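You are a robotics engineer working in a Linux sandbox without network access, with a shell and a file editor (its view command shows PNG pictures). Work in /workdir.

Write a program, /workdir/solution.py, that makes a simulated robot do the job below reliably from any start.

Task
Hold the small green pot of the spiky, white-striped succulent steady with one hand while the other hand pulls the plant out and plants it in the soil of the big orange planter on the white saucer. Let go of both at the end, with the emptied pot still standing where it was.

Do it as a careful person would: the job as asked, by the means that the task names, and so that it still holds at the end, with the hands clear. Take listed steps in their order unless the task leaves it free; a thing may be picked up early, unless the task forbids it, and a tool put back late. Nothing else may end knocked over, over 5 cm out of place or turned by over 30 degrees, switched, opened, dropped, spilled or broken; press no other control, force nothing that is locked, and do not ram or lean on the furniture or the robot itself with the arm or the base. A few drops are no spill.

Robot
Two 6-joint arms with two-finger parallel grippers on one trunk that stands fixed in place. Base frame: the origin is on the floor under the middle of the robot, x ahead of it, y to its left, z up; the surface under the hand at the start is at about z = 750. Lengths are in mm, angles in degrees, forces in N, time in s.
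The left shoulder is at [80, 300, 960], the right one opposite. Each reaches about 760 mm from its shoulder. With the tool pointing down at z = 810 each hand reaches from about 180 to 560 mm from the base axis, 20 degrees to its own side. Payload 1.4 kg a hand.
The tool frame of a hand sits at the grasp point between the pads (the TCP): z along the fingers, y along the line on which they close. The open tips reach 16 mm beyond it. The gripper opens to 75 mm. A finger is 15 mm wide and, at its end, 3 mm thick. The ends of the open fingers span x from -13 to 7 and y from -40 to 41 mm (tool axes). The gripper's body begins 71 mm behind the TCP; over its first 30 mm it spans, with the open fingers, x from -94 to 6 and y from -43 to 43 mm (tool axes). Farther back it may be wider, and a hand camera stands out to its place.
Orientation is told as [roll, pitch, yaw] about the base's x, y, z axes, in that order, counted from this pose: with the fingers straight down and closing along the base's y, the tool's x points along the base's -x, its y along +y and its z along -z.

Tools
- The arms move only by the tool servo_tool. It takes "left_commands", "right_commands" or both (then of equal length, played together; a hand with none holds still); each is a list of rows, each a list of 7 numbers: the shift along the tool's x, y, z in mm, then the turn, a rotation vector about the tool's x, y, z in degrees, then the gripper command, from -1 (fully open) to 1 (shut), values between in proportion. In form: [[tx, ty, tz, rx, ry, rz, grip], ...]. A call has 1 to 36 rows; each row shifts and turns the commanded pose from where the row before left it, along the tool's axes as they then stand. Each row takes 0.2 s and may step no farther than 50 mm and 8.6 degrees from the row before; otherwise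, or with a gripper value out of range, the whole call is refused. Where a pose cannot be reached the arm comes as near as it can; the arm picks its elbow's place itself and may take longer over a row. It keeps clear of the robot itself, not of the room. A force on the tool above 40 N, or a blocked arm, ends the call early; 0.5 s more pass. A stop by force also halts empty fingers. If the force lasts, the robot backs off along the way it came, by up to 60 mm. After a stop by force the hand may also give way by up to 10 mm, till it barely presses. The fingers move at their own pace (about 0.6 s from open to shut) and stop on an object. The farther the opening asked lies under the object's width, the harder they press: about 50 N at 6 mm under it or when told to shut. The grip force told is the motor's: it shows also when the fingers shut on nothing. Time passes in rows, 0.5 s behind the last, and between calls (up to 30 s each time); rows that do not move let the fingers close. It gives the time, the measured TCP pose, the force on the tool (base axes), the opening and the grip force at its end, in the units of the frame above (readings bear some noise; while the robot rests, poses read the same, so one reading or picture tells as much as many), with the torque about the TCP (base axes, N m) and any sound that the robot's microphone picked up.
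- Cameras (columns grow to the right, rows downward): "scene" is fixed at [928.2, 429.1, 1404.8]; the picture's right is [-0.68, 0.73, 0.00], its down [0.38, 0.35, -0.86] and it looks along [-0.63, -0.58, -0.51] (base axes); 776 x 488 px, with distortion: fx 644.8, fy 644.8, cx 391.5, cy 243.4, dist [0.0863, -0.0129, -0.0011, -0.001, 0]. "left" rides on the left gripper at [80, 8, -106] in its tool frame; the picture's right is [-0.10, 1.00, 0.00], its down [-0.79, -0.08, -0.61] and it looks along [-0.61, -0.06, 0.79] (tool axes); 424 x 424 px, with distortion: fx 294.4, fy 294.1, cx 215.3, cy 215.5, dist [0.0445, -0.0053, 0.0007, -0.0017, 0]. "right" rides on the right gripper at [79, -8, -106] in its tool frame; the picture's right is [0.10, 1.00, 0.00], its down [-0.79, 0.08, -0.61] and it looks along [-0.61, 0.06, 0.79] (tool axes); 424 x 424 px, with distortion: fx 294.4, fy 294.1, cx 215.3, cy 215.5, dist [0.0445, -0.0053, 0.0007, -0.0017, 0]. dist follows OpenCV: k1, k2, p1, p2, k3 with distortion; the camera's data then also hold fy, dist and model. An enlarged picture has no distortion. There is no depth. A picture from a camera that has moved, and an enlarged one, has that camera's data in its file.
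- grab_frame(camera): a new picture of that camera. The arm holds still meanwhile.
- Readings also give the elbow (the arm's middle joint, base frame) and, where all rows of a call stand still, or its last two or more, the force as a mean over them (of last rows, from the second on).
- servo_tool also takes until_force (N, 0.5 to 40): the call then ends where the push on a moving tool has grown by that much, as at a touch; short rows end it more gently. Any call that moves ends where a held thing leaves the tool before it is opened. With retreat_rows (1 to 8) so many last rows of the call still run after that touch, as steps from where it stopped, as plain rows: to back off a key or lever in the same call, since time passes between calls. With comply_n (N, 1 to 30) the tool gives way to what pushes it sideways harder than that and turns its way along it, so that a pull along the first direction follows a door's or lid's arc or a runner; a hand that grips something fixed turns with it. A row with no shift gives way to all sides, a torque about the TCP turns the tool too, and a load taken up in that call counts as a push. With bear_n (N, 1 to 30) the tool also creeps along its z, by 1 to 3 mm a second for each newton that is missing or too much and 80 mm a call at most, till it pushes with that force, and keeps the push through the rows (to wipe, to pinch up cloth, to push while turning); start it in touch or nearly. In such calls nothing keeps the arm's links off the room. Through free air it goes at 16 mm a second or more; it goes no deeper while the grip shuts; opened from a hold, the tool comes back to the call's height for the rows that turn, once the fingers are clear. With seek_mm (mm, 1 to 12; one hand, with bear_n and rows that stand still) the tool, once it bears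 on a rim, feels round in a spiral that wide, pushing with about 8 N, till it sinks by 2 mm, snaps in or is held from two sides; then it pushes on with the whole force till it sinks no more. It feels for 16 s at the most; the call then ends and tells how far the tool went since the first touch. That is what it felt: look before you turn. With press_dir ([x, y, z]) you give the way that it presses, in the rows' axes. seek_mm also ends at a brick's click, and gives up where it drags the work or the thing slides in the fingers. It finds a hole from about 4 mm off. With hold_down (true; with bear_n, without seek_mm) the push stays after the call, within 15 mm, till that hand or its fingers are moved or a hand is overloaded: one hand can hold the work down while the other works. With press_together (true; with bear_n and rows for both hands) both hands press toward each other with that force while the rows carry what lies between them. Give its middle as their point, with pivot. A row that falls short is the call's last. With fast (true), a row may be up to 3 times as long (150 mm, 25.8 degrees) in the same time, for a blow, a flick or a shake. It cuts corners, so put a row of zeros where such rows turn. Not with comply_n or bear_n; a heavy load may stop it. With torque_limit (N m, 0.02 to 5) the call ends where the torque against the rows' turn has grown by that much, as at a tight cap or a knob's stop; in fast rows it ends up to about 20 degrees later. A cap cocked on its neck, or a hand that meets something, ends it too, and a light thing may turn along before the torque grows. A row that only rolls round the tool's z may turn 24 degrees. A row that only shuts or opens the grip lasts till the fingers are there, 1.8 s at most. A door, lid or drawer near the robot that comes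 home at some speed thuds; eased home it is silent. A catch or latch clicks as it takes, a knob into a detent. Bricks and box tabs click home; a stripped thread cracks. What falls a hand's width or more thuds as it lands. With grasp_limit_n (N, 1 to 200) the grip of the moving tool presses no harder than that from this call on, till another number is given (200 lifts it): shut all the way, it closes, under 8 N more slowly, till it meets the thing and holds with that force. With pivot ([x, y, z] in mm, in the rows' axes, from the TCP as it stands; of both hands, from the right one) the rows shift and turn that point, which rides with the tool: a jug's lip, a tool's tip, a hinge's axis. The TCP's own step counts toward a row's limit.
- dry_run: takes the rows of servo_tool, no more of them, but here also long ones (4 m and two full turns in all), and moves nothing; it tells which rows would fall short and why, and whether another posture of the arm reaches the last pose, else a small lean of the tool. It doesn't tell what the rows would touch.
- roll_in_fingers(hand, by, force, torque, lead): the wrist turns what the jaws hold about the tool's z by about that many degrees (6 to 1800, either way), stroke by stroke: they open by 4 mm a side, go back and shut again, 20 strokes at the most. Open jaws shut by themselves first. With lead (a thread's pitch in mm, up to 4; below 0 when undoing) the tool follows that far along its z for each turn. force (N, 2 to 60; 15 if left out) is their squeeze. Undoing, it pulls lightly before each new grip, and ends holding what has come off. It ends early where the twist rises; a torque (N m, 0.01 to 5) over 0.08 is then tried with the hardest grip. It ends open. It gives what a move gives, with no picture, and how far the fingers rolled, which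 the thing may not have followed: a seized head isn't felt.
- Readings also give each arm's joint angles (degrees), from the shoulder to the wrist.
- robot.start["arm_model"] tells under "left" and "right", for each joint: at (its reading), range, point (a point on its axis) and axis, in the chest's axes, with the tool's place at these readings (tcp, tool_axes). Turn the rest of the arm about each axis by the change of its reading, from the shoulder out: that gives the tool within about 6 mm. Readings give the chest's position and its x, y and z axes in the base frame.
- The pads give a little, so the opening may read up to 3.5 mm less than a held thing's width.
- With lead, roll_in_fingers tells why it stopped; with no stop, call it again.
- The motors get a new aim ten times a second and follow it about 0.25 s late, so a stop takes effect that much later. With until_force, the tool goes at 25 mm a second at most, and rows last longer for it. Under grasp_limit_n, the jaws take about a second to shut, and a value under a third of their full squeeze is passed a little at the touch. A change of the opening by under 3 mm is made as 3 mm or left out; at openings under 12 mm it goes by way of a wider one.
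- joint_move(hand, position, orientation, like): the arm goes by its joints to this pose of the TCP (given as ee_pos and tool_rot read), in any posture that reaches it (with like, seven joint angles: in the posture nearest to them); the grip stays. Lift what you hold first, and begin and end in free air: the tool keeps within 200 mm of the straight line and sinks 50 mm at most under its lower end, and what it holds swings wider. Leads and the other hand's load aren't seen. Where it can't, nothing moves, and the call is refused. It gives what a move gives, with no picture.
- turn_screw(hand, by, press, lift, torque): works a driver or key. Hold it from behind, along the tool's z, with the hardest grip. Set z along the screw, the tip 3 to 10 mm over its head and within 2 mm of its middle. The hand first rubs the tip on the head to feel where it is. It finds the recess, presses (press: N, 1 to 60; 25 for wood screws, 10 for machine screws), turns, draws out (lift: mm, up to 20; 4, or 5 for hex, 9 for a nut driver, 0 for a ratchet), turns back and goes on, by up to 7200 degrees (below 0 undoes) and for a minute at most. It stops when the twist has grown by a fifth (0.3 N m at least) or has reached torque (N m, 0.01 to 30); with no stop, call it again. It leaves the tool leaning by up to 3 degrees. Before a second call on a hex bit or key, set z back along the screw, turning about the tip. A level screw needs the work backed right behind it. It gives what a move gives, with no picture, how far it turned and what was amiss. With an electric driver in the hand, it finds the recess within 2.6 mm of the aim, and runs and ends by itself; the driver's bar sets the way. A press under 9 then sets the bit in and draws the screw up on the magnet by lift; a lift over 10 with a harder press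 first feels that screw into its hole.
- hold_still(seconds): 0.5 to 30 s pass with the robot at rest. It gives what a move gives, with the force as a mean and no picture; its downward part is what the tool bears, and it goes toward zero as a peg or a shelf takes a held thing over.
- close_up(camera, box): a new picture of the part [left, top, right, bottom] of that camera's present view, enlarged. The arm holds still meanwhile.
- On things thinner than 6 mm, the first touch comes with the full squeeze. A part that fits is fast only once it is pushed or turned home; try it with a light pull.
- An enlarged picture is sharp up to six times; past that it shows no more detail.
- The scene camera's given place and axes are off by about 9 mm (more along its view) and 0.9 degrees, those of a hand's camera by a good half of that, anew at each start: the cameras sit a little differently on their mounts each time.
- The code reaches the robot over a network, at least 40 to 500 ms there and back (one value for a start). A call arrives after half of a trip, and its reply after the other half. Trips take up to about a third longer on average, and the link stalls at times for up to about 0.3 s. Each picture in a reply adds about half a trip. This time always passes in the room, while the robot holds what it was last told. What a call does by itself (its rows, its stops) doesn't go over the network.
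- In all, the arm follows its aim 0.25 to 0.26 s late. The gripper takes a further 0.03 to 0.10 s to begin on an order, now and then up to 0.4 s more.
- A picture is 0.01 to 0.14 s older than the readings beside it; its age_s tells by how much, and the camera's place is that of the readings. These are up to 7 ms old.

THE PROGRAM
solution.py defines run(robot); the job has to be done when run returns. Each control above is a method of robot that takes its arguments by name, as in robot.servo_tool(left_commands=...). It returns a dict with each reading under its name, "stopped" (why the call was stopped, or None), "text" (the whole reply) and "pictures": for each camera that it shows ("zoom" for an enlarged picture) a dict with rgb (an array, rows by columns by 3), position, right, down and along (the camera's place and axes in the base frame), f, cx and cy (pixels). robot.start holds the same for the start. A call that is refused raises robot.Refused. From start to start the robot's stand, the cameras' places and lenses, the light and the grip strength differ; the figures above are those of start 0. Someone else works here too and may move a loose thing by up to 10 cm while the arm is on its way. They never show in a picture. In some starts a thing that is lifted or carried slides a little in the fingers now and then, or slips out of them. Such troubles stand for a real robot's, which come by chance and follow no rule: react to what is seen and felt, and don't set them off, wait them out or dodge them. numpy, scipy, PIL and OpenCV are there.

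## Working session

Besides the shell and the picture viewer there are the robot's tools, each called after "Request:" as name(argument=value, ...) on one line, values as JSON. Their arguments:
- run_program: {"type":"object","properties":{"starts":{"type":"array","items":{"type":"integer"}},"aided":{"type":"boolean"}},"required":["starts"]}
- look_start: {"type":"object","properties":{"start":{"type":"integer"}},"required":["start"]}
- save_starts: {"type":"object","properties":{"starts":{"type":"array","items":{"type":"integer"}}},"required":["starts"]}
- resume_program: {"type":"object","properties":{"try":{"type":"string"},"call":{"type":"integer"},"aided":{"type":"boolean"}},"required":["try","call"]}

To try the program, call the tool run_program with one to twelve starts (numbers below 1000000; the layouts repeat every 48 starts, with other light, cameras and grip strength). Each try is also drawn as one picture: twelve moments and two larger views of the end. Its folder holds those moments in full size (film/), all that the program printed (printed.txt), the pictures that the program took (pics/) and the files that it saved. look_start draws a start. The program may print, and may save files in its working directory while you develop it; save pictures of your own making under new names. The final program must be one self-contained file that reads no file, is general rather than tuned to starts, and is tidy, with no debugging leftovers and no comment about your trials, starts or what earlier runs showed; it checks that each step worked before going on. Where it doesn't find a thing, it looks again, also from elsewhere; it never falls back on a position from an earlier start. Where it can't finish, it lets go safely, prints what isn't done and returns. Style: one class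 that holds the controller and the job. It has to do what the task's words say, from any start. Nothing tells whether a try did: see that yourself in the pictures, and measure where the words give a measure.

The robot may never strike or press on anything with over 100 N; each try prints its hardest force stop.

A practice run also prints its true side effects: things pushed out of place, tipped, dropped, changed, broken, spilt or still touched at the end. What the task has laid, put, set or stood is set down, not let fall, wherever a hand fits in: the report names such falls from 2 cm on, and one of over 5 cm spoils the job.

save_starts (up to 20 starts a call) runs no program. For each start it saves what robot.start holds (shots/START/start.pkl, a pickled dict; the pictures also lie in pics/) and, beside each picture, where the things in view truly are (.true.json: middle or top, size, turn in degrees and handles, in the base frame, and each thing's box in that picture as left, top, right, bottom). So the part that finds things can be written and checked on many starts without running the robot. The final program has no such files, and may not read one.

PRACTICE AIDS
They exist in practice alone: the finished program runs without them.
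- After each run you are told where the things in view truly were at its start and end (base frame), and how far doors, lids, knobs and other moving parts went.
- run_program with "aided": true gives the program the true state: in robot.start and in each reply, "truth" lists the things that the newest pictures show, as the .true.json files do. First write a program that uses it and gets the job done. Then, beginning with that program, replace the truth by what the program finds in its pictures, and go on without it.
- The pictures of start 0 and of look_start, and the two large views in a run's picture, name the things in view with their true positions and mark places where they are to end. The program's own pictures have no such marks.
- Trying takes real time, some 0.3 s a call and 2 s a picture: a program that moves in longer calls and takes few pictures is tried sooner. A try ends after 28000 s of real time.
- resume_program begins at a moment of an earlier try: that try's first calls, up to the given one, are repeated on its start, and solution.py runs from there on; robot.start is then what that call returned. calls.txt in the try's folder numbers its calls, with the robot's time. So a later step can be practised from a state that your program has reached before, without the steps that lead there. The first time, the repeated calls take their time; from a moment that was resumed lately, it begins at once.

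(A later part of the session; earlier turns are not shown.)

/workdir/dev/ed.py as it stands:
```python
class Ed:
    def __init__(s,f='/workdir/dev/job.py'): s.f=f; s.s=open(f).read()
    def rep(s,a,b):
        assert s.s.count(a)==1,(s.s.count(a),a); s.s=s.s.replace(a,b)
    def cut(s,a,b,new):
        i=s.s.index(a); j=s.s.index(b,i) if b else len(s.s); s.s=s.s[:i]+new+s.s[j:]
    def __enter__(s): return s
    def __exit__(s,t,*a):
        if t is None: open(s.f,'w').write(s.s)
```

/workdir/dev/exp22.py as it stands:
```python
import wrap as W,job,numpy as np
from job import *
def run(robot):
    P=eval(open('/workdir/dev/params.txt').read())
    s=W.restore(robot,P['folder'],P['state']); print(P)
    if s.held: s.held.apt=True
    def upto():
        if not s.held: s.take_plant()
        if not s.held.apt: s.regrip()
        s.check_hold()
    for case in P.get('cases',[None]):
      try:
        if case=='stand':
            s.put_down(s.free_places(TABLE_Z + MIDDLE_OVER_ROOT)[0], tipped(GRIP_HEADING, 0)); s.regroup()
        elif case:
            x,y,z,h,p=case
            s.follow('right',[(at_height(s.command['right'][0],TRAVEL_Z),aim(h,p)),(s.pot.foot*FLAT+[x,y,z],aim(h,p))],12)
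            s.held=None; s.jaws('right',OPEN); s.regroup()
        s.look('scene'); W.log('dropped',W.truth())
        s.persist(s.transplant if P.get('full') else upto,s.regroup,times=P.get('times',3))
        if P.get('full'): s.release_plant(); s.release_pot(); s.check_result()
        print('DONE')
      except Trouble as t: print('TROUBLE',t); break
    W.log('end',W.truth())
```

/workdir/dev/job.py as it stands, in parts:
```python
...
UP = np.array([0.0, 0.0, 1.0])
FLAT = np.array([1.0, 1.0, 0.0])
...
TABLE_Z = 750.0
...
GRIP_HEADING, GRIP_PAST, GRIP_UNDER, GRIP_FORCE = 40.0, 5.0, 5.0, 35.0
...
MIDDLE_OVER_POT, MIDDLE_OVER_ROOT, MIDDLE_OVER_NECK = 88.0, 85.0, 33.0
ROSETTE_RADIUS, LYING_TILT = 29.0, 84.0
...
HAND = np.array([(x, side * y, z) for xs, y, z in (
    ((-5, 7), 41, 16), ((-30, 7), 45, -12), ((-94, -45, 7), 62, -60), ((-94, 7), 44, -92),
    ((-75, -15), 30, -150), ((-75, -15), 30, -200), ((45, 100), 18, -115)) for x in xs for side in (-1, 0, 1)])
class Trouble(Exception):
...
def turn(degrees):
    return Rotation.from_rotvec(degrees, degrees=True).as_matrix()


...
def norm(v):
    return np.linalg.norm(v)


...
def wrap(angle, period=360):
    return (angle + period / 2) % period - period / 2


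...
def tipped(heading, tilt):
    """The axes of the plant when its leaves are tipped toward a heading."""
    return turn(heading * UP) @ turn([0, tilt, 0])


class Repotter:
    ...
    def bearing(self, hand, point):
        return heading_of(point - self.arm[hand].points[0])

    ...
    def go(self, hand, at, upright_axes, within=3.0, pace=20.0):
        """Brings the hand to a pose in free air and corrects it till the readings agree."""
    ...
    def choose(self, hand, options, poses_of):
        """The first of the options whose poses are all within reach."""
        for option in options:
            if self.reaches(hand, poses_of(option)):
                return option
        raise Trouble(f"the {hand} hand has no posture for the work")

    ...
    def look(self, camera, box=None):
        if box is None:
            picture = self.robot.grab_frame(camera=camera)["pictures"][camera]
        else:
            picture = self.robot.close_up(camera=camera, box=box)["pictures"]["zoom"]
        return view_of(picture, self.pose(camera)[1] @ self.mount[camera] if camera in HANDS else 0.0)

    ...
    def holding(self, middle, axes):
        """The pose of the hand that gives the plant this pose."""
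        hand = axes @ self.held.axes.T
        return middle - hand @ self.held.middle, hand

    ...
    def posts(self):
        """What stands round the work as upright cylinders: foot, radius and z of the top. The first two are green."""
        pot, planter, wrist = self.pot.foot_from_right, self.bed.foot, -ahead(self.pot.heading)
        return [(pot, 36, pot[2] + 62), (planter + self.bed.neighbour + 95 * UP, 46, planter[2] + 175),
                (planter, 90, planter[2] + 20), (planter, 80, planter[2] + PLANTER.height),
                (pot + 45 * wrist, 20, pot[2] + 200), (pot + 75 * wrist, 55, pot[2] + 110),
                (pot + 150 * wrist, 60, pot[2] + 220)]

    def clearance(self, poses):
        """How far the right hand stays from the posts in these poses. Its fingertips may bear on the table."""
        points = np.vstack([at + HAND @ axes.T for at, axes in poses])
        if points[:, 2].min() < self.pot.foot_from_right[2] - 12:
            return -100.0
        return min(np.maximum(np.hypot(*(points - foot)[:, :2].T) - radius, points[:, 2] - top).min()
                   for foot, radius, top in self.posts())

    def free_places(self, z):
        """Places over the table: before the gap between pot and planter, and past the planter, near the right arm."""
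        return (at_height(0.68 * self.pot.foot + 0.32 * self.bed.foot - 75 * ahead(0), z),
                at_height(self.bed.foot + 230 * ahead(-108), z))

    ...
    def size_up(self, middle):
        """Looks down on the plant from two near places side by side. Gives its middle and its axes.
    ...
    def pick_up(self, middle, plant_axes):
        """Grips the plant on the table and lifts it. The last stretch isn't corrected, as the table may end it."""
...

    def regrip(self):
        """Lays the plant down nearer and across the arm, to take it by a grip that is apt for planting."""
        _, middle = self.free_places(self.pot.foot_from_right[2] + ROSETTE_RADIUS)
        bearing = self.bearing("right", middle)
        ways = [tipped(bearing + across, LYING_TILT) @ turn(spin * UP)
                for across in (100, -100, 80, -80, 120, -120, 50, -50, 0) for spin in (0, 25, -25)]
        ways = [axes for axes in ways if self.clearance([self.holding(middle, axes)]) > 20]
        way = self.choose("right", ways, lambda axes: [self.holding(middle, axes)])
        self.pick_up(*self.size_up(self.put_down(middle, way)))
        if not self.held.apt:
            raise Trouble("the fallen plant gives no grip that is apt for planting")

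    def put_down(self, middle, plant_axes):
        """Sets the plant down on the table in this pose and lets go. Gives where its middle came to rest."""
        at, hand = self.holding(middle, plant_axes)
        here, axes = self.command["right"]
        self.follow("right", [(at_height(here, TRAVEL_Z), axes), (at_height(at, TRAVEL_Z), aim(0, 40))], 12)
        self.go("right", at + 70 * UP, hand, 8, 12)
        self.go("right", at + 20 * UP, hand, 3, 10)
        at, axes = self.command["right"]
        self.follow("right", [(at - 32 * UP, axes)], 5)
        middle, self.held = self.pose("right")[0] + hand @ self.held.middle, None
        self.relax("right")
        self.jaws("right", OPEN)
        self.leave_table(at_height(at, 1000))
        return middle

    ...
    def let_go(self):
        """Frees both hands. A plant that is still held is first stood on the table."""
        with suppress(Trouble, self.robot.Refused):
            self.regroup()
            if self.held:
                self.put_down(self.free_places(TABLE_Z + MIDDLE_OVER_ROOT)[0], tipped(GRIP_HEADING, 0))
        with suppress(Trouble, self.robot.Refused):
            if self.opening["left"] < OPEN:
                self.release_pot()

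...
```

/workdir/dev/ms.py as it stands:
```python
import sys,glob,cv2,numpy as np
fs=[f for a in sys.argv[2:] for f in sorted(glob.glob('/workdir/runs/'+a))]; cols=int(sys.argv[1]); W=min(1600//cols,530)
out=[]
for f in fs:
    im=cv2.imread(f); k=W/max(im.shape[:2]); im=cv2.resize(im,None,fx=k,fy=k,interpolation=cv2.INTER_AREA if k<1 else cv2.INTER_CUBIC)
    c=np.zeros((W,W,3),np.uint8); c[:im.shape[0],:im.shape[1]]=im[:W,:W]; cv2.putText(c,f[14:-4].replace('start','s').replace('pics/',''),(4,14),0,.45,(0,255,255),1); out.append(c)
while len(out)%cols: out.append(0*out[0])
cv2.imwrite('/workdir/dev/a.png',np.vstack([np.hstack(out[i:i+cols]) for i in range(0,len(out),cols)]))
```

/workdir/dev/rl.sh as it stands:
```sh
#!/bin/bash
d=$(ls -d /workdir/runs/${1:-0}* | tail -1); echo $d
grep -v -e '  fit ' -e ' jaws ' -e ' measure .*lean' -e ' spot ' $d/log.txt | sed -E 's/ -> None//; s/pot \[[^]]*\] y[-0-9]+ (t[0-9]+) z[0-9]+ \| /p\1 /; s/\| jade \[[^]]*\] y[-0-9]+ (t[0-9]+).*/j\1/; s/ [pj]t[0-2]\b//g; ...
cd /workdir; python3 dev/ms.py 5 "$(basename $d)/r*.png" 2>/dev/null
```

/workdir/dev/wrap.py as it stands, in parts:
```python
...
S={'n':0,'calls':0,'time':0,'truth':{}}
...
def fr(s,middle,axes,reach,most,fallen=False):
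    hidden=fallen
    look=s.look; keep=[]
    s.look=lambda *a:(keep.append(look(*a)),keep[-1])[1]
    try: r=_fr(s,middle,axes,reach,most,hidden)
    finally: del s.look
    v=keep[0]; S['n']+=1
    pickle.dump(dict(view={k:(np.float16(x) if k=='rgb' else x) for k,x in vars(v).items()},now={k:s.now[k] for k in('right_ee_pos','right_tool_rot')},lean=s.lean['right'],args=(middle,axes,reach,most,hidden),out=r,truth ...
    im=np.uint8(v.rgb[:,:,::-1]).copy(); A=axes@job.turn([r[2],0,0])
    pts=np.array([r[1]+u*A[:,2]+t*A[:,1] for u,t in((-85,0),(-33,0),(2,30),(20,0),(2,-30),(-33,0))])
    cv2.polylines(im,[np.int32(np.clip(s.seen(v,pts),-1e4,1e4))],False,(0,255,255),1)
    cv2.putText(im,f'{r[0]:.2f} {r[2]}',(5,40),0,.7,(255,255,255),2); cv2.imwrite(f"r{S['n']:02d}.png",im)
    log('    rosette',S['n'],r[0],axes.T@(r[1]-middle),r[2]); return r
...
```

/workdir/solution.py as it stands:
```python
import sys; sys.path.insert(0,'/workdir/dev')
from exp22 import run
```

View /workdir/dev/a.png

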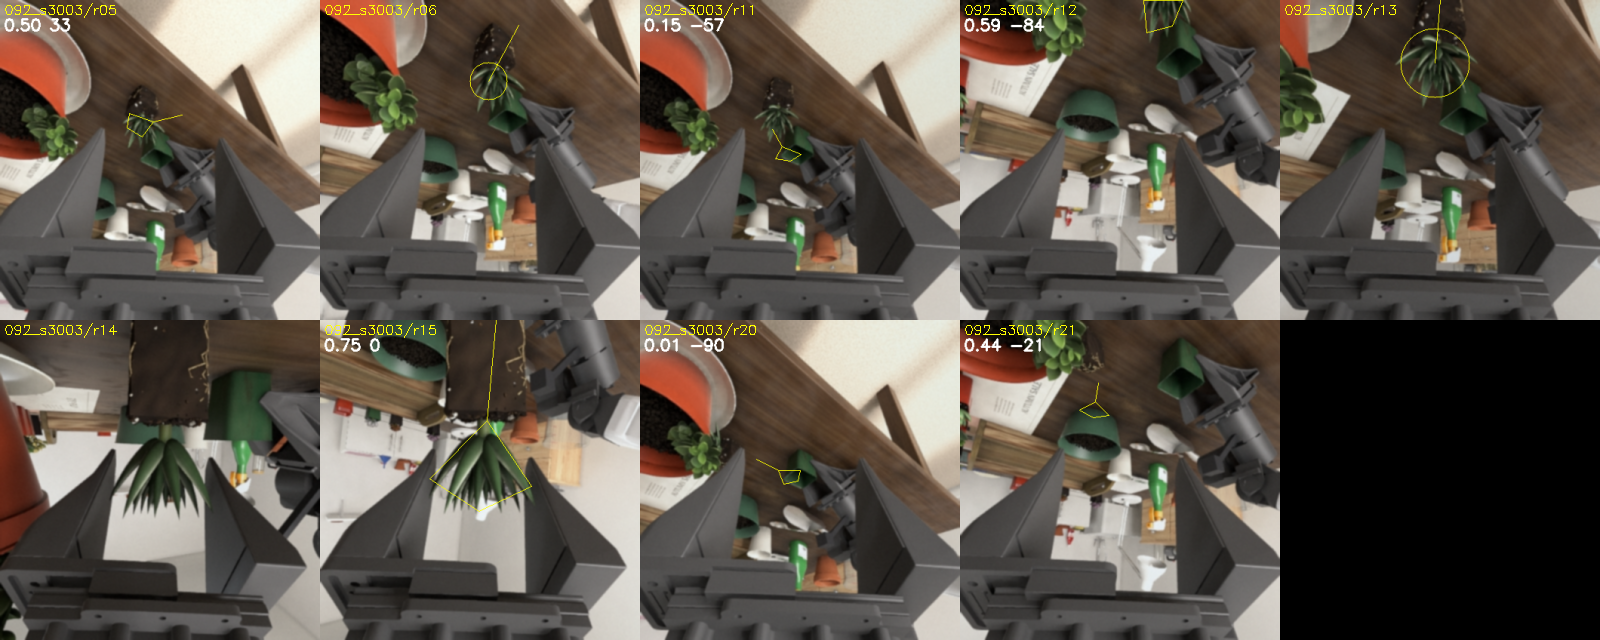

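```bash
cd /workdir; cat > /tmp/e.py <<'E'
import sys,re; sys.path.insert(0,'/workdir/dev')
from ed import Ed
with Ed() as e:
    e.cut("        points = np.vstack([at + HAND @ axes.T for at, axes in poses])","    def free_places",'''        points = np.array([at + HAND @ axes.T for at, axes in poses])
        if np.any(points[..., 2] - self.pot.foot_from_right[2] < np.where(HAND[:, 2] > -20, -12, 8)):
            return -np.inf
        return min(np.maximum(np.linalg.norm((points - foot) * FLAT, axis=2) - radius, points[..., 2] - top).min()
                   for foot, radius, top in self.posts())

''')
    e.cut("    def regrip(self):","        here, axes = self.command[\"right\"]",'''    def regrip(self):
        """Lays the plant down and takes it again by a grip that is apt for planting."""
        self.pick_up(*self.size_up(self.put_down(LYING_TILT)))
        if not self.held.apt:
            raise Trouble("the fallen plant gives no grip that is apt for planting")

    def put_down(self, tilt):
        """Sets the plant down near the right arm and across it, and lets go. Gives where its middle came to rest."""
        _, middle = self.free_places(self.pot.foot_from_right[2] + (ROSETTE_RADIUS if tilt else MIDDLE_OVER_ROOT))
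        poses = [self.holding(middle, tipped(self.bearing("right", middle) + across, tilt) @ turn(spin * UP))
                 for across in (100, -100, 80, -80, 120, -120, 50, -50, 0) for spin in (0, 25, -25)]
        at, hand = self.choose("right", [pose for pose in poses if self.clearance([pose]) > 20], lambda pose: [pose])
''')
    e.rep("A plant that is still held is first stood on the table.","A plant that is still held is first set down on the table.")
    e.rep("self.put_down(self.free_places(TABLE_Z + MIDDLE_OVER_ROOT)[0], tipped(GRIP_HEADING, 0))","self.put_down(0 if self.held.apt else LYING_TILT)")
with Ed('/workdir/dev/wrap.py') as e:
    e.rep("            del s.look\n            S['n']+=1\n            pickle.dump(dict(views","            del s.look\n            if not keep: keep.append(s.look('right'))\n            S['n']+=1\n            pickle.dump(dict(views")
with Ed('/workdir/dev/exp22.py') as e:
    e.rep("s.put_down(s.free_places(TABLE_Z + MIDDLE_OVER_ROOT)[0], tipped(GRIP_HEADING, 0))","s.put_down(0)")
E
python3 /tmp/e.py; awk 'length>120{print FILENAME": "FNR": "length}' dev/job.py; sed -n '/# A fallen plant/,$p' dev/job.py; echo "dict(folder='086_start3002',state='check_hold',times=3,cases=[(-45,-70,1000,40,0),'stand'])" > dev/params.txt
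```

```text
    # A fallen plant

    def posts(self):
        """What stands round the work as upright cylinders: foot, radius and z of the top. The first two are green."""
        pot, planter, wrist = self.pot.foot_from_right, self.bed.foot, -ahead(self.pot.heading)
        return [(pot, 36, pot[2] + 62), (planter + self.bed.neighbour + 95 * UP, 46, planter[2] + 175),
                (planter, 90, planter[2] + 20), (planter, 80, planter[2] + PLANTER.height),
                (pot + 45 * wrist, 20, pot[2] + 200), (pot + 75 * wrist, 55, pot[2] + 110),
                (pot + 150 * wrist, 60, pot[2] + 220)]

    def clearance(self, poses):
        """How far the right hand stays from the posts in these poses. Its fingertips may bear on the table."""
        points = np.array([at + HAND @ axes.T for at, axes in poses])
        if np.any(points[..., 2] - self.pot.foot_from_right[2] < np.where(HAND[:, 2] > -20, -12, 8)):
            return -np.inf
        return min(np.maximum(np.linalg.norm((points - foot) * FLAT, axis=2) - radius, points[..., 2] - top).min()
                   for foot, radius, top in self.posts())

    def free_places(self, z):
        """Places over the table: before the gap between pot and planter, and past the planter, near the right arm."""
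        return (at_height(0.68 * self.pot.foot + 0.32 * self.bed.foot - 75 * ahead(0), z),
                at_height(self.bed.foot + 230 * ahead(-108), z))

    def find_fallen(self):
        """Looks for the plant on the table from one place after another. Gives its middle and its axes."""
        gap, near = self.free_places(self.pot.foot_from_right[2] + ROSETTE_RADIUS)
        for place in [gap, gap + 120 * ahead(0), near] + [gap + (x, y, 0) for x, y in ((0, 110), (120, -250))]:
            with suppress(Trouble):
                self.survey(place, 140, self.bearing("right", place), 85)
                match, middle, _ = self.find_rosette(place, tipped(0, 90), 200, 180, fallen=True)
                if match > 0.32:
                    return self.size_up(middle)
        raise Trouble("the fallen plant wasn't found")

    def on_leaves(self, middle, axes):
        """Draws a guess of the rosette's middle onto the leaves in the xy plane of these axes.

        Gives that middle and its heading from the neck, where the edges of the leaves meet.
        """
        grid, spot = np.dstack(np.mgrid[-90:91, -90:91]), np.zeros(2)
        image = self.greenness(middle + grid @ axes[:, :2].T, fallen=True)
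        for _ in range(5):
            near = np.linalg.norm(grid - spot, axis=2) < 48
            if image[near].sum() < 400:
                raise Trouble("the fallen plant is out of sight")
            spot = np.average(grid[near], 0, image[near])
        slopes = np.dstack(np.gradient(image))[near]
        from_neck = np.linalg.lstsq(slopes, (slopes * (spot - grid[near])).sum(1), rcond=None)[0]
        return middle + axes[:, :2] @ spot, heading_of(from_neck)

    def size_up(self, middle):
        """Looks down on the plant from two near places side by side. Gives its middle and its axes.

        If the plant stands, its leaves are higher than this guess and seem to shift against the hand's step.
        """
        def pair(angle, distance, turned, step):
            heading = self.bearing("right", middle) + turned
            axes = aim(heading, angle + 17)
            at = middle - distance * aim(heading, angle)[:, 2] - axes @ CAMERA
            return [(at + step * ahead(heading + 90), axes), (at, axes)]

        pairs = [pair(*option) for option in product((45, 36), range(230, 400, 30), (0, -15, 15), (-50, 50))]
        poses = self.choose("right", [poses for poses in pairs if self.clearance(poses) > 15], list)
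        at, axes = poses[0]
        self.follow("right", [(at_height(at, max(at[2], 960)), self.lean["right"] @ axes)])
        eyes, spots = [], []
        for at, axes in poses:
            self.go("right", at, axes, 5, 12)
            spot, heading = self.on_leaves(middle, np.eye(3))
            eyes.append(self.pose("right")[0] + axes @ CAMERA)
            spots.append(spot)
        step, sight = eyes[1] - eyes[0], eyes[1] - spot
        shift = max((spots[0] - spots[1]) @ unit(step), 0)
        if sight[2] * shift / (norm(step) + shift) < 35:
            return spot, tipped(heading, LYING_TILT)
        return spot + sight * (MIDDLE_OVER_ROOT - ROSETTE_RADIUS) / sight[2], tipped(self.bearing("right", spot), 0)

    def approach(self, middle, hand):
        """The poses by which a hand with these axes comes along its fingers to grip the rosette."""
        return [(middle + hand @ [GRIP_UNDER + 2, 0, GRIP_PAST - back], hand) for back in (55, 14, 0)]

    def plan_grip(self, middle, axes):
        """The clearest grip within reach, if possible one that is apt for planting too."""
        def poses(grip):
            planting = self.planting_poses(grip.pitch, self.bed.heading) if grip.apt else []
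            return self.approach(middle, grip.hand)[::-2] + planting

        grips = []
        for spin, pitch, roll in product(range(-30, 31, 15), range(-45, 56, 10), (0, -20, 20, 180, 160, 200)):
            facing = axes @ turn(spin * UP)
            hand, apt = facing @ aim(0, pitch) @ turn(roll * UP), roll == 0 and pitch >= GRIP_PITCHES[0]
            room = self.clearance(self.approach(middle, hand))
            cost = (abs(spin) + abs(wrap(roll, 180))) / 4 + 15 * hand[2, 2] - min(room, 15) - apt * (40 - pitch / 3)
            if room > -4 and hand[2, 2] < -0.4:
                grips.append(SimpleNamespace(facing=facing, pitch=pitch, hand=hand, apt=apt, cost=cost))
        return self.choose("right", sorted(grips, key=lambda grip: grip.cost), poses)

    def pick_up(self, middle, plant_axes):
        """Grips the plant on the table and lifts it. The last stretch isn't corrected, as the table may end it."""
        grip = self.plan_grip(middle, plant_axes)
        before, hand = self.approach(middle, grip.hand)[0]
        inward, askew = -25 * ahead(self.bearing("right", middle)), np.eye(3)
        above = at_height(before + inward, max(before[2] + 40, self.pose("right")[0][2]))
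        self.follow("right", [(above, self.lean["right"] @ hand)], 15)
        self.go("right", before, hand, 3, 10)
        with suppress(Trouble):
            sighted, heading = self.on_leaves(middle, hand)
            middle = middle + hand[:, 1] * np.clip((sighted - middle) @ hand[:, 1], -20, 20)
            askew = turn(hand[:, 2] * np.clip(wrap(heading - heading_of(hand.T @ plant_axes[:, 2])), -22, 22))
        (before, hand), (close, _), (goal, _) = self.approach(middle, askew @ hand)
        self.go("right", before, hand, 2, 10)
        self.go("right", close, hand, 3, 6)
        at, axes = self.command["right"]
        self.follow("right", [(at + goal - close, axes)], 4)
        self.shut_on(middle, askew @ grip.facing, grip.pitch, grip.apt)
        self.leave_table(self.free_places(TRAVEL_Z)[0])

    def leave_table(self, goal):
        """Lifts the right hand and turns it forward on the way to a goal, as it can't point down from high up."""
        (at, axes), bearing = self.command["right"], self.bearing("right", goal)
        self.follow("right", [(at + 40 * UP, axes), (at + 90 * UP - 25 * ahead(bearing), axes),
                              (goal, aim(bearing, 40))], 10)

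    def regrip(self):
        """Lays the plant down and takes it again by a grip that is apt for planting."""
        self.pick_up(*self.size_up(self.put_down(LYING_TILT)))
        if not self.held.apt:
            raise Trouble("the fallen plant gives no grip that is apt for planting")

    def put_down(self, tilt):
        """Sets the plant down near the right arm and across it, and lets go. Gives where its middle came to rest."""
        _, middle = self.free_places(self.pot.foot_from_right[2] + (ROSETTE_RADIUS if tilt else MIDDLE_OVER_ROOT))
        poses = [self.holding(middle, tipped(self.bearing("right", middle) + across, tilt) @ turn(spin * UP))
                 for across in (100, -100, 80, -80, 120, -120, 50, -50, 0) for spin in (0, 25, -25)]
        at, hand = self.choose("right", [pose for pose in poses if self.clearance([pose]) > 20], lambda pose: [pose])
        here, axes = self.command["right"]
        self.follow("right", [(at_height(here, TRAVEL_Z), axes), (at_height(at, TRAVEL_Z), aim(0, 40))], 12)
        self.go("right", at + 70 * UP, hand, 8, 12)
        self.go("right", at + 20 * UP, hand, 3, 10)
        at, axes = self.command["right"]
        self.follow("right", [(at - 32 * UP, axes)], 5)
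        middle, self.held = self.pose("right")[0] + hand @ self.held.middle, None
        self.relax("right")
        self.jaws("right", OPEN)
        self.leave_table(at_height(at, 1000))
        return middle

    # The job

    def transplant(self):
        if not self.held:
            self.take_plant()
        if not self.held.apt:
            self.regrip()
        self.check_hold()
        self.carry()
        self.plant()

    def regroup(self):
        """Brings the right hand back up after a trouble, open unless it still holds the plant."""
        if self.held and self.jaws("right", 0, GRIP_FORCE) < 44:
            self.held = None
        if not self.held:
            self.jaws("right", OPEN)
        at, axes = self.command["right"]
        if at[2] < 900 and axes[2, 2] < -0.75:
            self.leave_table(at_height(at, 1000))
        self.rise("right")

    def check_result(self):
        bed = self.bed
        self.survey(bed.foot, 110, bed.heading, 60)
        foot, _ = self.measure("right", PLANTER, bed.foot, 0, 25, 3)
        middle = foot + bed.offset + (PLANTER.height - SOIL_UNDER_RIM - PLANT_DEPTH + MIDDLE_OVER_ROOT) * UP
        if self.greenness(middle + patch(18, 3, [0])).mean() < 0.25:
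            raise Trouble("the plant isn't seen standing in the planter")
        self.follow("right", [RIGHT_ASIDE])
        if norm(self.locate(POT, "left")[0] - self.pot.sighted) > 40:
            raise Trouble("the pot isn't seen where it stood")
        if norm(self.planter_shift()) > 45:
            raise Trouble("the planter isn't seen where it stood")

    def let_go(self):
        """Frees both hands. A plant that is still held is first set down on the table."""
        with suppress(Trouble, self.robot.Refused):
            self.regroup()
            if self.held:
                self.put_down(0 if self.held.apt else LYING_TILT)
        with suppress(Trouble, self.robot.Refused):
            if self.opening["left"] < OPEN:
                self.release_pot()

    def persist(self, step, *remedies, times=3):
        """Does a step. Where it fails, applies the remedies and tries again."""
        for _ in range(times - 1):
            try:
                return step()
            except Trouble as trouble:
                print(f"Trying again: {trouble}.")
            for remedy in remedies:
                remedy()
        return step()

    def run(self):
        undone = "holding the pot and moving the plant"
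        try:
            for hand in HANDS:
                self.persist(lambda: self.find_fingers(hand), lambda: self.rise(hand))
            self.find_pot()
            self.persist(self.survey_planter)
            self.persist(self.hold_pot, self.release_pot, self.find_pot)
            undone = "moving the plant into the planter"
            self.persist(self.transplant, self.regroup, times=7)
            undone = "letting go and checking the result"
            self.release_plant()
            self.release_pot()
            self.persist(self.check_result, times=2)
            print("The succulent stands in the planter and its empty pot where it was.")
        except (Trouble, self.robot.Refused) as trouble:
            self.let_go()
            print(f"Not done: {undone}, because {trouble}.")


def run(robot):
    Repotter(robot).run()
```

Request:
resume_program(try="086_start3002", call=75, aided=true)

```text
start 3002: the program ran to its end; ended at 314 s after 85 calls; force stops 0; side effects: pot spare is still touched; haworthia was dropped, not set down; picture: runs/093_start3002/film.png
truly, at the start (base frame, mm): zebra haworthia nursery pot middle [510.0, 150.0, 779.0], turned -90.0 degrees; zebra haworthia middle [510.0, 148.0, 806.0], turned -90.0 degrees; terracotta-coloured planter middle [515.0, -99.0, 815.0], turned -90.0 degrees; white saucer middle [510.0, -100.0, 761.0], turned -90.0 degrees; jade crassula middle [472.0, -51.0, 841.0], turned -90.0 degrees; metal scoop middle [695.0, 350.0, 771.0], turned 82.0 degrees; dusty empty nursery pot middle [734.0, -358.0, 773.0], turned -82.0 degrees; spoon middle [772.0, 350.0, 759.0], turned -84.0 degrees; potting mix tub middle [775.0, 135.0, 785.0], turned -90.0 degrees
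truly, at the end (base frame, mm): zebra haworthia nursery pot middle [513.0, 147.0, 779.0], turned -90.0 degrees; zebra haworthia middle [568.0, 89.0, 774.0], turned -45.0 degrees; jade crassula middle [473.0, -51.0, 841.0], turned -91.0 degrees; terracotta-coloured planter middle [515.0, -100.0, 815.0], turned -90.0 degrees; metal scoop middle [695.0, 350.0, 771.0], turned 82.0 degrees; white saucer middle [510.0, -100.0, 761.0], turned -90.0 degrees; potting mix tub middle [775.0, 135.0, 785.0], turned -90.0 degrees; spoon middle [772.0, 350.0, 759.0], turned -84.0 degrees; gravel cup middle [865.0, 280.0, 793.0], turned -90.0 degrees
truly, parts that move: plant mister trigger turns from 0 (shut) to 20 (open) degrees: -0 at the start, -0 to -0 on the way, -0 at the end
{'folder': '086_start3002', 'state': 'check_hold', 'times': 3, 'cases': [(-45, -70, 1000, 40, 0), 'stand']}
Trying again: the right hand didn't get hold of the plant.
Trying again: the right hand has no posture for the work.
TROUBLE the right hand has no posture for the work
```

```bash
cd /workdir; dev/rl.sh 093 | grep -v -e on_leaves -e find_fallen
```

```text
/workdir/runs/093_start3002
[137 #79] regroup 74.90 plant [567 104 774] y-72 t83 z738
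[137 #80] dropped plant [567 104 774] y-72 t83 z738
[155 #89] rosette 5 0.56 [0. 38. 182.] -48
[166 #93] size_up RAISED Trouble('the fallen plant is out of sight') plant [567 104 774] y-72 t83 z738
[174 #96] rosette 7 0.77 [0. 51. 49.] -141
[190 #104] size_up -> ([612. 123.9 785.6] h18) plant [567 104 774] y-72 t83 z738
[190 #104] plan_grip -> grip p-45 apt=False z[0.68 0.41 -0.61] y[-0.32 0.91 0.26] 
[223 #118] shut_on RAISED Trouble("the right hand didn't get hold of the plant") plant [564 93 776] y-44 t85 z735
[223 #119] pick_up RAISED Trouble("the right hand didn't get hold of the plant") plant [564 93 776] y-44 t85 z735
[231 #121] regroup 74.50 plant [568 89 774] y-45 t83 z738
[251 #130] rosette 14 0.59 [0. 22. 170.] 87
[260 #134] size_up RAISED Trouble('the fallen plant is out of sight') plant [568 89 774] y-45 t83 z738
[264 #137] rosette 16 0.74 [0. 34. 45.] 87
[276 #143] size_up -> ([597.4 107.3 786. ] h42) plant [568 89 774] y-45 t83 z738
[276 #143] plan_grip RAISED Trouble('the right hand has no posture for the work') plant [568 89 774] y-45 t83 z738
[276 #143] pick_up RAISED Trouble('the right hand has no posture for the work') plant [568 89 774] y-45 t83 z738
[283 #145] regroup 74.50 plant [568 89 774] y-45 t83 z738
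[302 #154] rosette 22 0.58 [0. 22. 172.] 87
[313 #160] size_up -> ([599.5 108.3 785.8] h43) plant [568 89 774] y-45 t83 z738
[313 #160] plan_grip RAISED Trouble('the right hand has no posture for the work') plant [568 89 774] y-45 t83 z738
[313 #160] pick_up RAISED Trouble('the right hand has no posture for the work') plant [568 89 774] y-45 t83 z738
[313 #160] end plant [568 89 774] y-45 t83 z738
```

```bash
cd /workdir; cat > /tmp/e.py <<'E'
import sys,re; sys.path.insert(0,'/workdir/dev')
from ed import Ed
with Ed() as e:
    e.rep('"""These axes with the fingers level. A plant that slips then drops straight, not off the table."""','"""These axes with the fingers raised toward the level, which is how the plant is carried."""')
E
python3 /tmp/e.py; cd dev; python3 -c "
import ast,re
src=open('job.py').read(); t=ast.parse(src)
names=[n.name for n in ast.walk(t) if isinstance(n,(ast.FunctionDef,ast.ClassDef))]+[x.id for n in t.body if isinstance(n,ast.Assign) for tg in n.targets for x in ast.walk(tg) if isinstance(x,ast.Name)]+[a.asname or a.name for n in t.body if isinstance(n,(ast.Import,ast.ImportFrom)) for a in n.names]
print([n for n in names if len(re.findall(r'\b'+n+r'\b',src))<2])
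import job"; cd ..; cp dev/job.py dev/job_v10.py; cp dev/job.py solution.py; grep -n -e truth -e 'open(' -e import solution.py; wc -l solution.py
```

```text
['__init__']
6:from contextlib import suppress
7:from itertools import product
8:from types import SimpleNamespace
10:import cv2
11:import numpy as np
12:from scipy.ndimage import map_coordinates
13:from scipy.optimize import least_squares
14:from scipy.signal import find_peaks
15:from scipy.spatial import ConvexHull
16:from scipy.spatial.transform import Rotation
1034 solution.py
```

Request:
run_program(starts=[4001,4002,4003,4004,4005,4006,4007,4008,4009,4010,4011,4012])

```text
start 4001: the program ran to its end; ended at 218 s after 110 calls; force stops 0; side effects: none; picture: runs/094_start4001/film.png
truly, at the start (base frame, mm): zebra haworthia nursery pot middle [560.0, 100.0, 779.0], turned -90.0 degrees; zebra haworthia middle [560.0, 98.0, 806.0], turned -90.0 degrees; terracotta-coloured planter middle [565.0, -149.0, 815.0], turned -90.0 degrees; jade crassula middle [522.0, -101.0, 841.0], turned -90.0 degrees; white saucer middle [560.0, -150.0, 761.0], turned -90.0 degrees; metal scoop middle [745.0, 300.0, 771.0], turned 82.0 degrees; dusty empty nursery pot middle [784.0, -408.0, 773.0], turned -82.0 degrees; spoon middle [822.0, 300.0, 759.0], turned -84.0 degrees
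truly, at the end (base frame, mm): zebra haworthia nursery pot middle [561.0, 97.0, 779.0], turned -88.0 degrees; zebra haworthia middle [585.0, -161.0, 852.0], turned -67.0 degrees; jade crassula middle [521.0, -101.0, 841.0], turned -90.0 degrees; terracotta-coloured planter middle [565.0, -149.0, 815.0], turned -90.0 degrees; metal scoop middle [745.0, 300.0, 771.0], turned 82.0 degrees; white saucer middle [560.0, -150.0, 761.0], turned -90.0 degrees; spoon middle [822.0, 300.0, 759.0], turned -84.0 degrees
truly, parts that move: plant mister trigger turns from 0 (shut) to 20 (open) degrees: -0 at the start, -0 to -0 on the way, -0 at the end
The succulent stands in the planter and its empty pot where it was.

start 4002: the program ran to its end; ended at 218 s after 106 calls; force stops 0; side effects: none; picture: runs/094_start4002/film.png
truly, at the start (base frame, mm): zebra haworthia nursery pot middle [510.0, 50.0, 779.0], turned -90.0 degrees; zebra haworthia middle [510.0, 48.0, 806.0], turned -90.0 degrees; terracotta-coloured planter middle [515.0, -199.0, 815.0], turned -90.0 degrees; jade crassula middle [472.0, -151.0, 841.0], turned -90.0 degrees; white saucer middle [510.0, -200.0, 761.0], turned -90.0 degrees; metal scoop middle [695.0, 250.0, 771.0], turned 82.0 degrees; dusty empty nursery pot middle [734.0, -458.0, 773.0], turned -82.0 degrees; spoon middle [772.0, 250.0, 759.0], turned -84.0 degrees; watering jug middle [735.0, 535.0, 822.0], turned 110.0 degrees; green echeveria middle [805.0, -231.0, 801.0], turned -89.0 degrees; green echeveria nursery pot middle [809.0, -229.0, 779.0], turned -89.0 degrees
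truly, at the end (base frame, mm): zebra haworthia nursery pot middle [513.0, 46.0, 779.0], turned -91.0 degrees; zebra haworthia middle [531.0, -214.0, 852.0], turned -70.0 degrees; jade crassula middle [471.0, -149.0, 841.0], turned -93.0 degrees; terracotta-coloured planter middle [514.0, -198.0, 815.0], turned -90.0 degrees; metal scoop middle [695.0, 250.0, 771.0], turned 82.0 degrees; white saucer middle [510.0, -200.0, 761.0], turned -90.0 degrees; spoon middle [772.0, 250.0, 759.0], turned -84.0 degrees
truly, parts that move: plant mister trigger turns from 0 (shut) to 20 (open) degrees: -0 at the start, -0 to -0 on the way, -0 at the end
The succulent stands in the planter and its empty pot where it was.

start 4003: the program ran to its end; ended at 265 s after 119 calls; force stops 0; side effects: none; picture: runs/094_start4003/film.png
truly, at the start (base frame, mm): zebra haworthia nursery pot middle [610.0, 150.0, 779.0], turned -90.0 degrees; zebra haworthia middle [610.0, 148.0, 806.0], turned -90.0 degrees; terracotta-coloured planter middle [615.0, -99.0, 815.0], turned -90.0 degrees; jade crassula middle [572.0, -51.0, 841.0], turned -90.0 degrees; white saucer middle [610.0, -100.0, 761.0], turned -90.0 degrees; metal scoop middle [795.0, 350.0, 771.0], turned 82.0 degrees
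truly, at the end (base frame, mm): zebra haworthia nursery pot middle [612.0, 149.0, 779.0], turned -85.0 degrees; zebra haworthia middle [633.0, -114.0, 853.0], turned -60.0 degrees; jade crassula middle [571.0, -53.0, 841.0], turned -88.0 degrees; terracotta-coloured planter middle [615.0, -100.0, 815.0], turned -91.0 degrees; metal scoop middle [795.0, 350.0, 771.0], turned 82.0 degrees; white saucer middle [610.0, -100.0, 761.0], turned -90.0 degrees
truly, parts that move: plant mister trigger turns from 0 (shut) to 20 (open) degrees: -0 at the start, -0 to -0 on the way, -0 at the end
The succulent stands in the planter and its empty pot where it was.

start 4004: the program ran to its end; ended at 232 s after 106 calls; force stops 0; side effects: none; picture: runs/094_start4004/film.png
truly, at the start (base frame, mm): zebra haworthia nursery pot middle [510.0, 150.0, 779.0], turned -90.0 degrees; zebra haworthia middle [510.0, 148.0, 806.0], turned -90.0 degrees; terracotta-coloured planter middle [515.0, -99.0, 815.0], turned -90.0 degrees; white saucer middle [510.0, -100.0, 761.0], turned -90.0 degrees; jade crassula middle [472.0, -51.0, 841.0], turned -90.0 degrees; metal scoop middle [695.0, 350.0, 771.0], turned 82.0 degrees; dusty empty nursery pot middle [734.0, -358.0, 773.0], turned -82.0 degrees; spoon middle [772.0, 350.0, 759.0], turned -84.0 degrees; potting mix tub middle [775.0, 135.0, 785.0], turned -90.0 degrees
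truly, at the end (base frame, mm): zebra haworthia nursery pot middle [512.0, 146.0, 779.0], turned -88.0 degrees; zebra haworthia middle [527.0, -118.0, 851.0], turned -70.0 degrees; metal scoop middle [695.0, 350.0, 771.0], turned 82.0 degrees; terracotta-coloured planter middle [515.0, -100.0, 815.0], turned -90.0 degrees; jade crassula middle [472.0, -51.0, 841.0], turned -91.0 degrees; white saucer middle [510.0, -100.0, 761.0], turned -90.0 degrees; spoon middle [772.0, 350.0, 759.0], turned -84.0 degrees; potting mix tub middle [775.0, 135.0, 785.0], turned -90.0 degrees; dusty empty nursery pot middle [734.0, -358.0, 773.0], turned -82.0 degrees
truly, parts that move: plant mister trigger turns from 0 (shut) to 20 (open) degrees: -0 at the start, -0 to -0 on the way, -0 at the end
The succulent stands in the planter and its empty pot where it was.

start 4005: the program ran to its end; ended at 263 s after 110 calls; force stops 0; side effects: none; picture: runs/094_start4005/film.png
truly, at the start (base frame, mm): zebra haworthia nursery pot middle [610.0, 100.0, 779.0], turned -90.0 degrees; zebra haworthia middle [610.0, 98.0, 806.0], turned -90.0 degrees; jade crassula middle [572.0, -101.0, 841.0], turned -90.0 degrees; terracotta-coloured planter middle [615.0, -149.0, 815.0], turned -90.0 degrees; white saucer middle [610.0, -150.0, 761.0], turned -90.0 degrees; metal scoop middle [795.0, 300.0, 771.0], turned 82.0 degrees
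truly, at the end (base frame, mm): zebra haworthia nursery pot middle [615.0, 99.0, 779.0], turned -87.0 degrees; zebra haworthia middle [626.0, -167.0, 852.0], turned -76.0 degrees; jade crassula middle [571.0, -100.0, 841.0], turned -91.0 degrees; terracotta-coloured planter middle [614.0, -149.0, 815.0], turned -90.0 degrees; white saucer middle [610.0, -150.0, 761.0], turned -90.0 degrees
truly, parts that move: plant mister trigger turns from 0 (shut) to 20 (open) degrees: -0 at the start, -0 to -0 on the way, -0 at the end
The succulent stands in the planter and its empty pot where it was.

start 4006: the program ran to its end; ended at 247 s after 102 calls; force stops 0; side effects: none; picture: runs/094_start4006/film.png
truly, at the start (base frame, mm): zebra haworthia nursery pot middle [510.0, 100.0, 779.0], turned -90.0 degrees; zebra haworthia middle [510.0, 98.0, 806.0], turned -90.0 degrees; terracotta-coloured planter middle [515.0, -149.0, 815.0], turned -90.0 degrees; jade crassula middle [472.0, -101.0, 841.0], turned -90.0 degrees; white saucer middle [510.0, -150.0, 761.0], turned -90.0 degrees; metal scoop middle [695.0, 300.0, 771.0], turned 82.0 degrees; dusty empty nursery pot middle [734.0, -408.0, 773.0], turned -82.0 degrees; spoon middle [772.0, 300.0, 759.0], turned -84.0 degrees; green echeveria nursery pot middle [809.0, -179.0, 779.0], turned -89.0 degrees; watering jug middle [735.0, 585.0, 822.0], turned 110.0 degrees
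truly, at the end (base frame, mm): zebra haworthia nursery pot middle [512.0, 95.0, 779.0], turned -89.0 degrees; zebra haworthia middle [530.0, -163.0, 855.0], turned -59.0 degrees; jade crassula middle [471.0, -100.0, 841.0], turned -90.0 degrees; terracotta-coloured planter middle [514.0, -149.0, 815.0], turned -90.0 degrees; metal scoop middle [695.0, 300.0, 771.0], turned 82.0 degrees; white saucer middle [510.0, -150.0, 761.0], turned -90.0 degrees; spoon middle [772.0, 300.0, 759.0], turned -84.0 degrees; potting mix tub middle [775.0, 85.0, 785.0], turned -90.0 degrees; dusty empty nursery pot middle [734.0, -408.0, 773.0], turned -82.0 degrees
truly, parts that move: plant mister trigger turns from 0 (shut) to 20 (open) degrees: -0 at the start, -0 to -0 on the way, -0 at the end
The succulent stands in the planter and its empty pot where it was.

start 4007: the program ran to its end; ended at 289 s after 122 calls; force stops 0; side effects: none; picture: runs/094_start4007/film.png
truly, at the start (base frame, mm): zebra haworthia nursery pot middle [560.0, 100.0, 779.0], turned -90.0 degrees; zebra haworthia middle [560.0, 98.0, 806.0], turned -90.0 degrees; terracotta-coloured planter middle [565.0, -149.0, 815.0], turned -90.0 degrees; jade crassula middle [522.0, -101.0, 841.0], turned -90.0 degrees; white saucer middle [560.0, -150.0, 761.0], turned -90.0 degrees; metal scoop middle [745.0, 300.0, 771.0], turned 82.0 degrees; dusty empty nursery pot middle [784.0, -408.0, 773.0], turned -82.0 degrees; spoon middle [822.0, 300.0, 759.0], turned -84.0 degrees
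truly, at the end (base frame, mm): zebra haworthia nursery pot middle [562.0, 98.0, 779.0], turned -89.0 degrees; zebra haworthia middle [581.0, -159.0, 852.0], turned -56.0 degrees; jade crassula middle [520.0, -100.0, 841.0], turned -90.0 degrees; terracotta-coloured planter middle [564.0, -148.0, 815.0], turned -90.0 degrees; metal scoop middle [745.0, 300.0, 771.0], turned 82.0 degrees; white saucer middle [560.0, -150.0, 761.0], turned -90.0 degrees
truly, parts that move: plant mister trigger turns from 0 (shut) to 20 (open) degrees: -0 at the start, -0 to -0 on the way, -0 at the end
The succulent stands in the planter and its empty pot where it was.

start 4008: the program ran to its end; ended at 254 s after 141 calls; force stops 0; side effects: none; picture: runs/094_start4008/film.png
truly, at the start (base frame, mm): zebra haworthia nursery pot middle [510.0, 50.0, 779.0], turned -90.0 degrees; zebra haworthia middle [510.0, 48.0, 806.0], turned -90.0 degrees; terracotta-coloured planter middle [515.0, -199.0, 815.0], turned -90.0 degrees; jade crassula middle [472.0, -151.0, 841.0], turned -90.0 degrees; white saucer middle [510.0, -200.0, 761.0], turned -90.0 degrees; metal scoop middle [695.0, 250.0, 771.0], turned 82.0 degrees; spoon middle [772.0, 250.0, 759.0], turned -84.0 degrees; watering jug middle [735.0, 535.0, 822.0], turned 110.0 degrees; green echeveria nursery pot middle [809.0, -229.0, 779.0], turned -89.0 degrees
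truly, at the end (base frame, mm): zebra haworthia nursery pot middle [514.0, 46.0, 779.0], turned -91.0 degrees; zebra haworthia middle [533.0, -212.0, 853.0], turned -68.0 degrees; jade crassula middle [470.0, -150.0, 841.0], turned -89.0 degrees; terracotta-coloured planter middle [514.0, -197.0, 815.0], turned -89.0 degrees; metal scoop middle [695.0, 250.0, 771.0], turned 82.0 degrees; white saucer middle [510.0, -200.0, 761.0], turned -90.0 degrees; spoon middle [772.0, 250.0, 759.0], turned -84.0 degrees; watering jug middle [735.0, 535.0, 822.0], turned 110.0 degrees
truly, parts that move: plant mister trigger turns from 0 (shut) to 20 (open) degrees: -0 at the start, -0 to -0 on the way, -0 at the end
The succulent stands in the planter and its empty pot where it was.

start 4009: the program ran to its end; ended at 265 s after 112 calls; force stops 0; side effects: none; picture: runs/094_start4009/film.png
truly, at the start (base frame, mm): zebra haworthia nursery pot middle [610.0, 150.0, 779.0], turned -90.0 degrees; zebra haworthia middle [610.0, 148.0, 806.0], turned -90.0 degrees; terracotta-coloured planter middle [615.0, -99.0, 815.0], turned -90.0 degrees; jade crassula middle [572.0, -51.0, 841.0], turned -90.0 degrees; white saucer middle [610.0, -100.0, 761.0], turned -90.0 degrees; metal scoop middle [795.0, 350.0, 771.0], turned 82.0 degrees
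truly, at the end (base frame, mm): zebra haworthia nursery pot middle [611.0, 146.0, 779.0], turned -88.0 degrees; zebra haworthia middle [625.0, -116.0, 852.0], turned -68.0 degrees; jade crassula middle [571.0, -51.0, 841.0], turned -90.0 degrees; terracotta-coloured planter middle [614.0, -99.0, 815.0], turned -90.0 degrees; metal scoop middle [795.0, 350.0, 771.0], turned 82.0 degrees; white saucer middle [610.0, -100.0, 761.0], turned -90.0 degrees
The succulent stands in the planter and its empty pot where it was.

start 4010: the program ran to its end; ended at 216 s after 108 calls; force stops 0; side effects: none; picture: runs/094_start4010/film.png
truly, at the start (base frame, mm): zebra haworthia nursery pot middle [510.0, 150.0, 779.0], turned -90.0 degrees; zebra haworthia middle [510.0, 148.0, 806.0], turned -90.0 degrees; terracotta-coloured planter middle [515.0, -99.0, 815.0], turned -90.0 degrees; white saucer middle [510.0, -100.0, 761.0], turned -90.0 degrees; jade crassula middle [472.0, -51.0, 841.0], turned -90.0 degrees; metal scoop middle [695.0, 350.0, 771.0], turned 82.0 degrees; spoon middle [772.0, 350.0, 759.0], turned -84.0 degrees; potting mix tub middle [775.0, 135.0, 785.0], turned -90.0 degrees
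truly, at the end (base frame, mm): zebra haworthia nursery pot middle [510.0, 145.0, 779.0], turned -88.0 degrees; zebra haworthia middle [532.0, -115.0, 853.0], turned -67.0 degrees; metal scoop middle [695.0, 350.0, 771.0], turned 82.0 degrees; terracotta-coloured planter middle [514.0, -99.0, 815.0], turned -90.0 degrees; jade crassula middle [472.0, -49.0, 841.0], turned -93.0 degrees; white saucer middle [510.0, -100.0, 761.0], turned -90.0 degrees; spoon middle [772.0, 350.0, 759.0], turned -84.0 degrees; potting mix tub middle [775.0, 135.0, 785.0], turned -90.0 degrees; dusty empty nursery pot middle [734.0, -358.0, 773.0], turned -82.0 degrees; plant mister trigger middle [865.0, 411.0, 930.0], turned to -0.0 degrees (shut 0.0, open 20.0)
truly, parts that move: plant mister trigger turns from 0 (shut) to 20 (open) degrees: -0 at the start, -0 to -0 on the way, -0 at the end
The succulent stands in the planter and its empty pot where it was.

start 4011: the program ran to its end; ended at 258 s after 106 calls; force stops 0; side effects: none; picture: runs/094_start4011/film.png
truly, at the start (base frame, mm): zebra haworthia nursery pot middle [610.0, 100.0, 779.0], turned -90.0 degrees; zebra haworthia middle [610.0, 98.0, 806.0], turned -90.0 degrees; jade crassula middle [572.0, -101.0, 841.0], turned -90.0 degrees; terracotta-coloured planter middle [615.0, -149.0, 815.0], turned -90.0 degrees; white saucer middle [610.0, -150.0, 761.0], turned -90.0 degrees; metal scoop middle [795.0, 300.0, 771.0], turned 82.0 degrees
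truly, at the end (base frame, mm): zebra haworthia nursery pot middle [612.0, 96.0, 779.0], turned -90.0 degrees; zebra haworthia middle [634.0, -163.0, 850.0], turned -70.0 degrees; jade crassula middle [572.0, -100.0, 841.0], turned -92.0 degrees; terracotta-coloured planter middle [614.0, -149.0, 815.0], turned -90.0 degrees; white saucer middle [610.0, -150.0, 761.0], turned -90.0 degrees; metal scoop middle [795.0, 300.0, 771.0], turned 82.0 degrees
truly, parts that move: plant mister trigger turns from 0 (shut) to 20 (open) degrees: -0 at the start, -0 to -0 on the way, -0 at the end
The succulent stands in the planter and its empty pot where it was.

start 4012: the program ran to its end; ended at 230 s after 108 calls; force stops 0; side effects: none; picture: runs/094_start4012/film.png
truly, at the start (base frame, mm): zebra haworthia nursery pot middle [510.0, 100.0, 779.0], turned -90.0 degrees; zebra haworthia middle [510.0, 98.0, 806.0], turned -90.0 degrees; terracotta-coloured planter middle [515.0, -149.0, 815.0], turned -90.0 degrees; jade crassula middle [472.0, -101.0, 841.0], turned -90.0 degrees; white saucer middle [510.0, -150.0, 761.0], turned -90.0 degrees; metal scoop middle [695.0, 300.0, 771.0], turned 82.0 degrees; dusty empty nursery pot middle [734.0, -408.0, 773.0], turned -82.0 degrees; spoon middle [772.0, 300.0, 759.0], turned -84.0 degrees; empty nursery pot middle [766.0, -495.0, 779.0], turned -63.0 degrees; green echeveria middle [805.0, -181.0, 801.0], turned -89.0 degrees; green echeveria nursery pot middle [809.0, -179.0, 779.0], turned -89.0 degrees; potting mix tub middle [775.0, 85.0, 785.0], turned -90.0 degrees
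truly, at the end (base frame, mm): zebra haworthia nursery pot middle [514.0, 96.0, 779.0], turned -91.0 degrees; zebra haworthia middle [529.0, -163.0, 852.0], turned -69.0 degrees; jade crassula middle [471.0, -99.0, 841.0], turned -92.0 degrees; terracotta-coloured planter middle [514.0, -148.0, 815.0], turned -90.0 degrees; white saucer middle [510.0, -150.0, 761.0], turned -90.0 degrees; potting mix tub middle [775.0, 85.0, 785.0], turned -90.0 degrees; dusty empty nursery pot middle [734.0, -408.0, 773.0], turned -82.0 degrees
truly, parts that move: plant mister trigger turns from 0 (shut) to 20 (open) degrees: -0 at the start, -0 to -0 on the way, -0 at the end
The succulent stands in the planter and its empty pot where it was.
```

```bash
cd /workdir && ls runs | tail -15 && ls runs/094_start4001 runs/094_start4001/film && cmp solution.py dev/job_v10.py && echo same && cat dev/ms.py
```

```text
091_start3003
092_start3003
093_start3002
094_start4001
094_start4002
094_start4003
094_start4004
094_start4005
094_start4006
094_start4007
094_start4008
094_start4009
094_start4010
094_start4011
094_start4012
runs/094_start4001:
calls.txt
film
film.png
pics
printed.txt
solution.py

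runs/094_start4001/film:
00_0s.png
01_7s.png
02_25s.png
03_41s.png
04_57s.png
05_76s.png
06_94s.png
07_105s.png
08_139s.png
09_174s.png
10_210s.png
11_218s.png
same
import sys,glob,cv2,numpy as np
fs=[f for a in sys.argv[2:] for f in sorted(glob.glob('/workdir/runs/'+a))]; cols=int(sys.argv[1]); W=min(1600//cols,530)
out=[]
for f in fs:
    im=cv2.imread(f); k=W/max(im.shape[:2]); im=cv2.resize(im,None,fx=k,fy=k,interpolation=cv2.INTER_AREA if k<1 else cv2.INTER_CUBIC)
    c=np.zeros((W,W,3),np.uint8); c[:im.shape[0],:im.shape[1]]=im[:W,:W]; cv2.putText(c,f[14:-4].replace('start','s').replace('pics/',''),(4,14),0,.45,(0,255,255),1); out.append(c)
while len(out)%cols: out.append(0*out[0])
cv2.imwrite('/workdir/dev/a.png',np.vstack([np.hstack(out[i:i+cols]) for i in range(0,len(out),cols)]))
```

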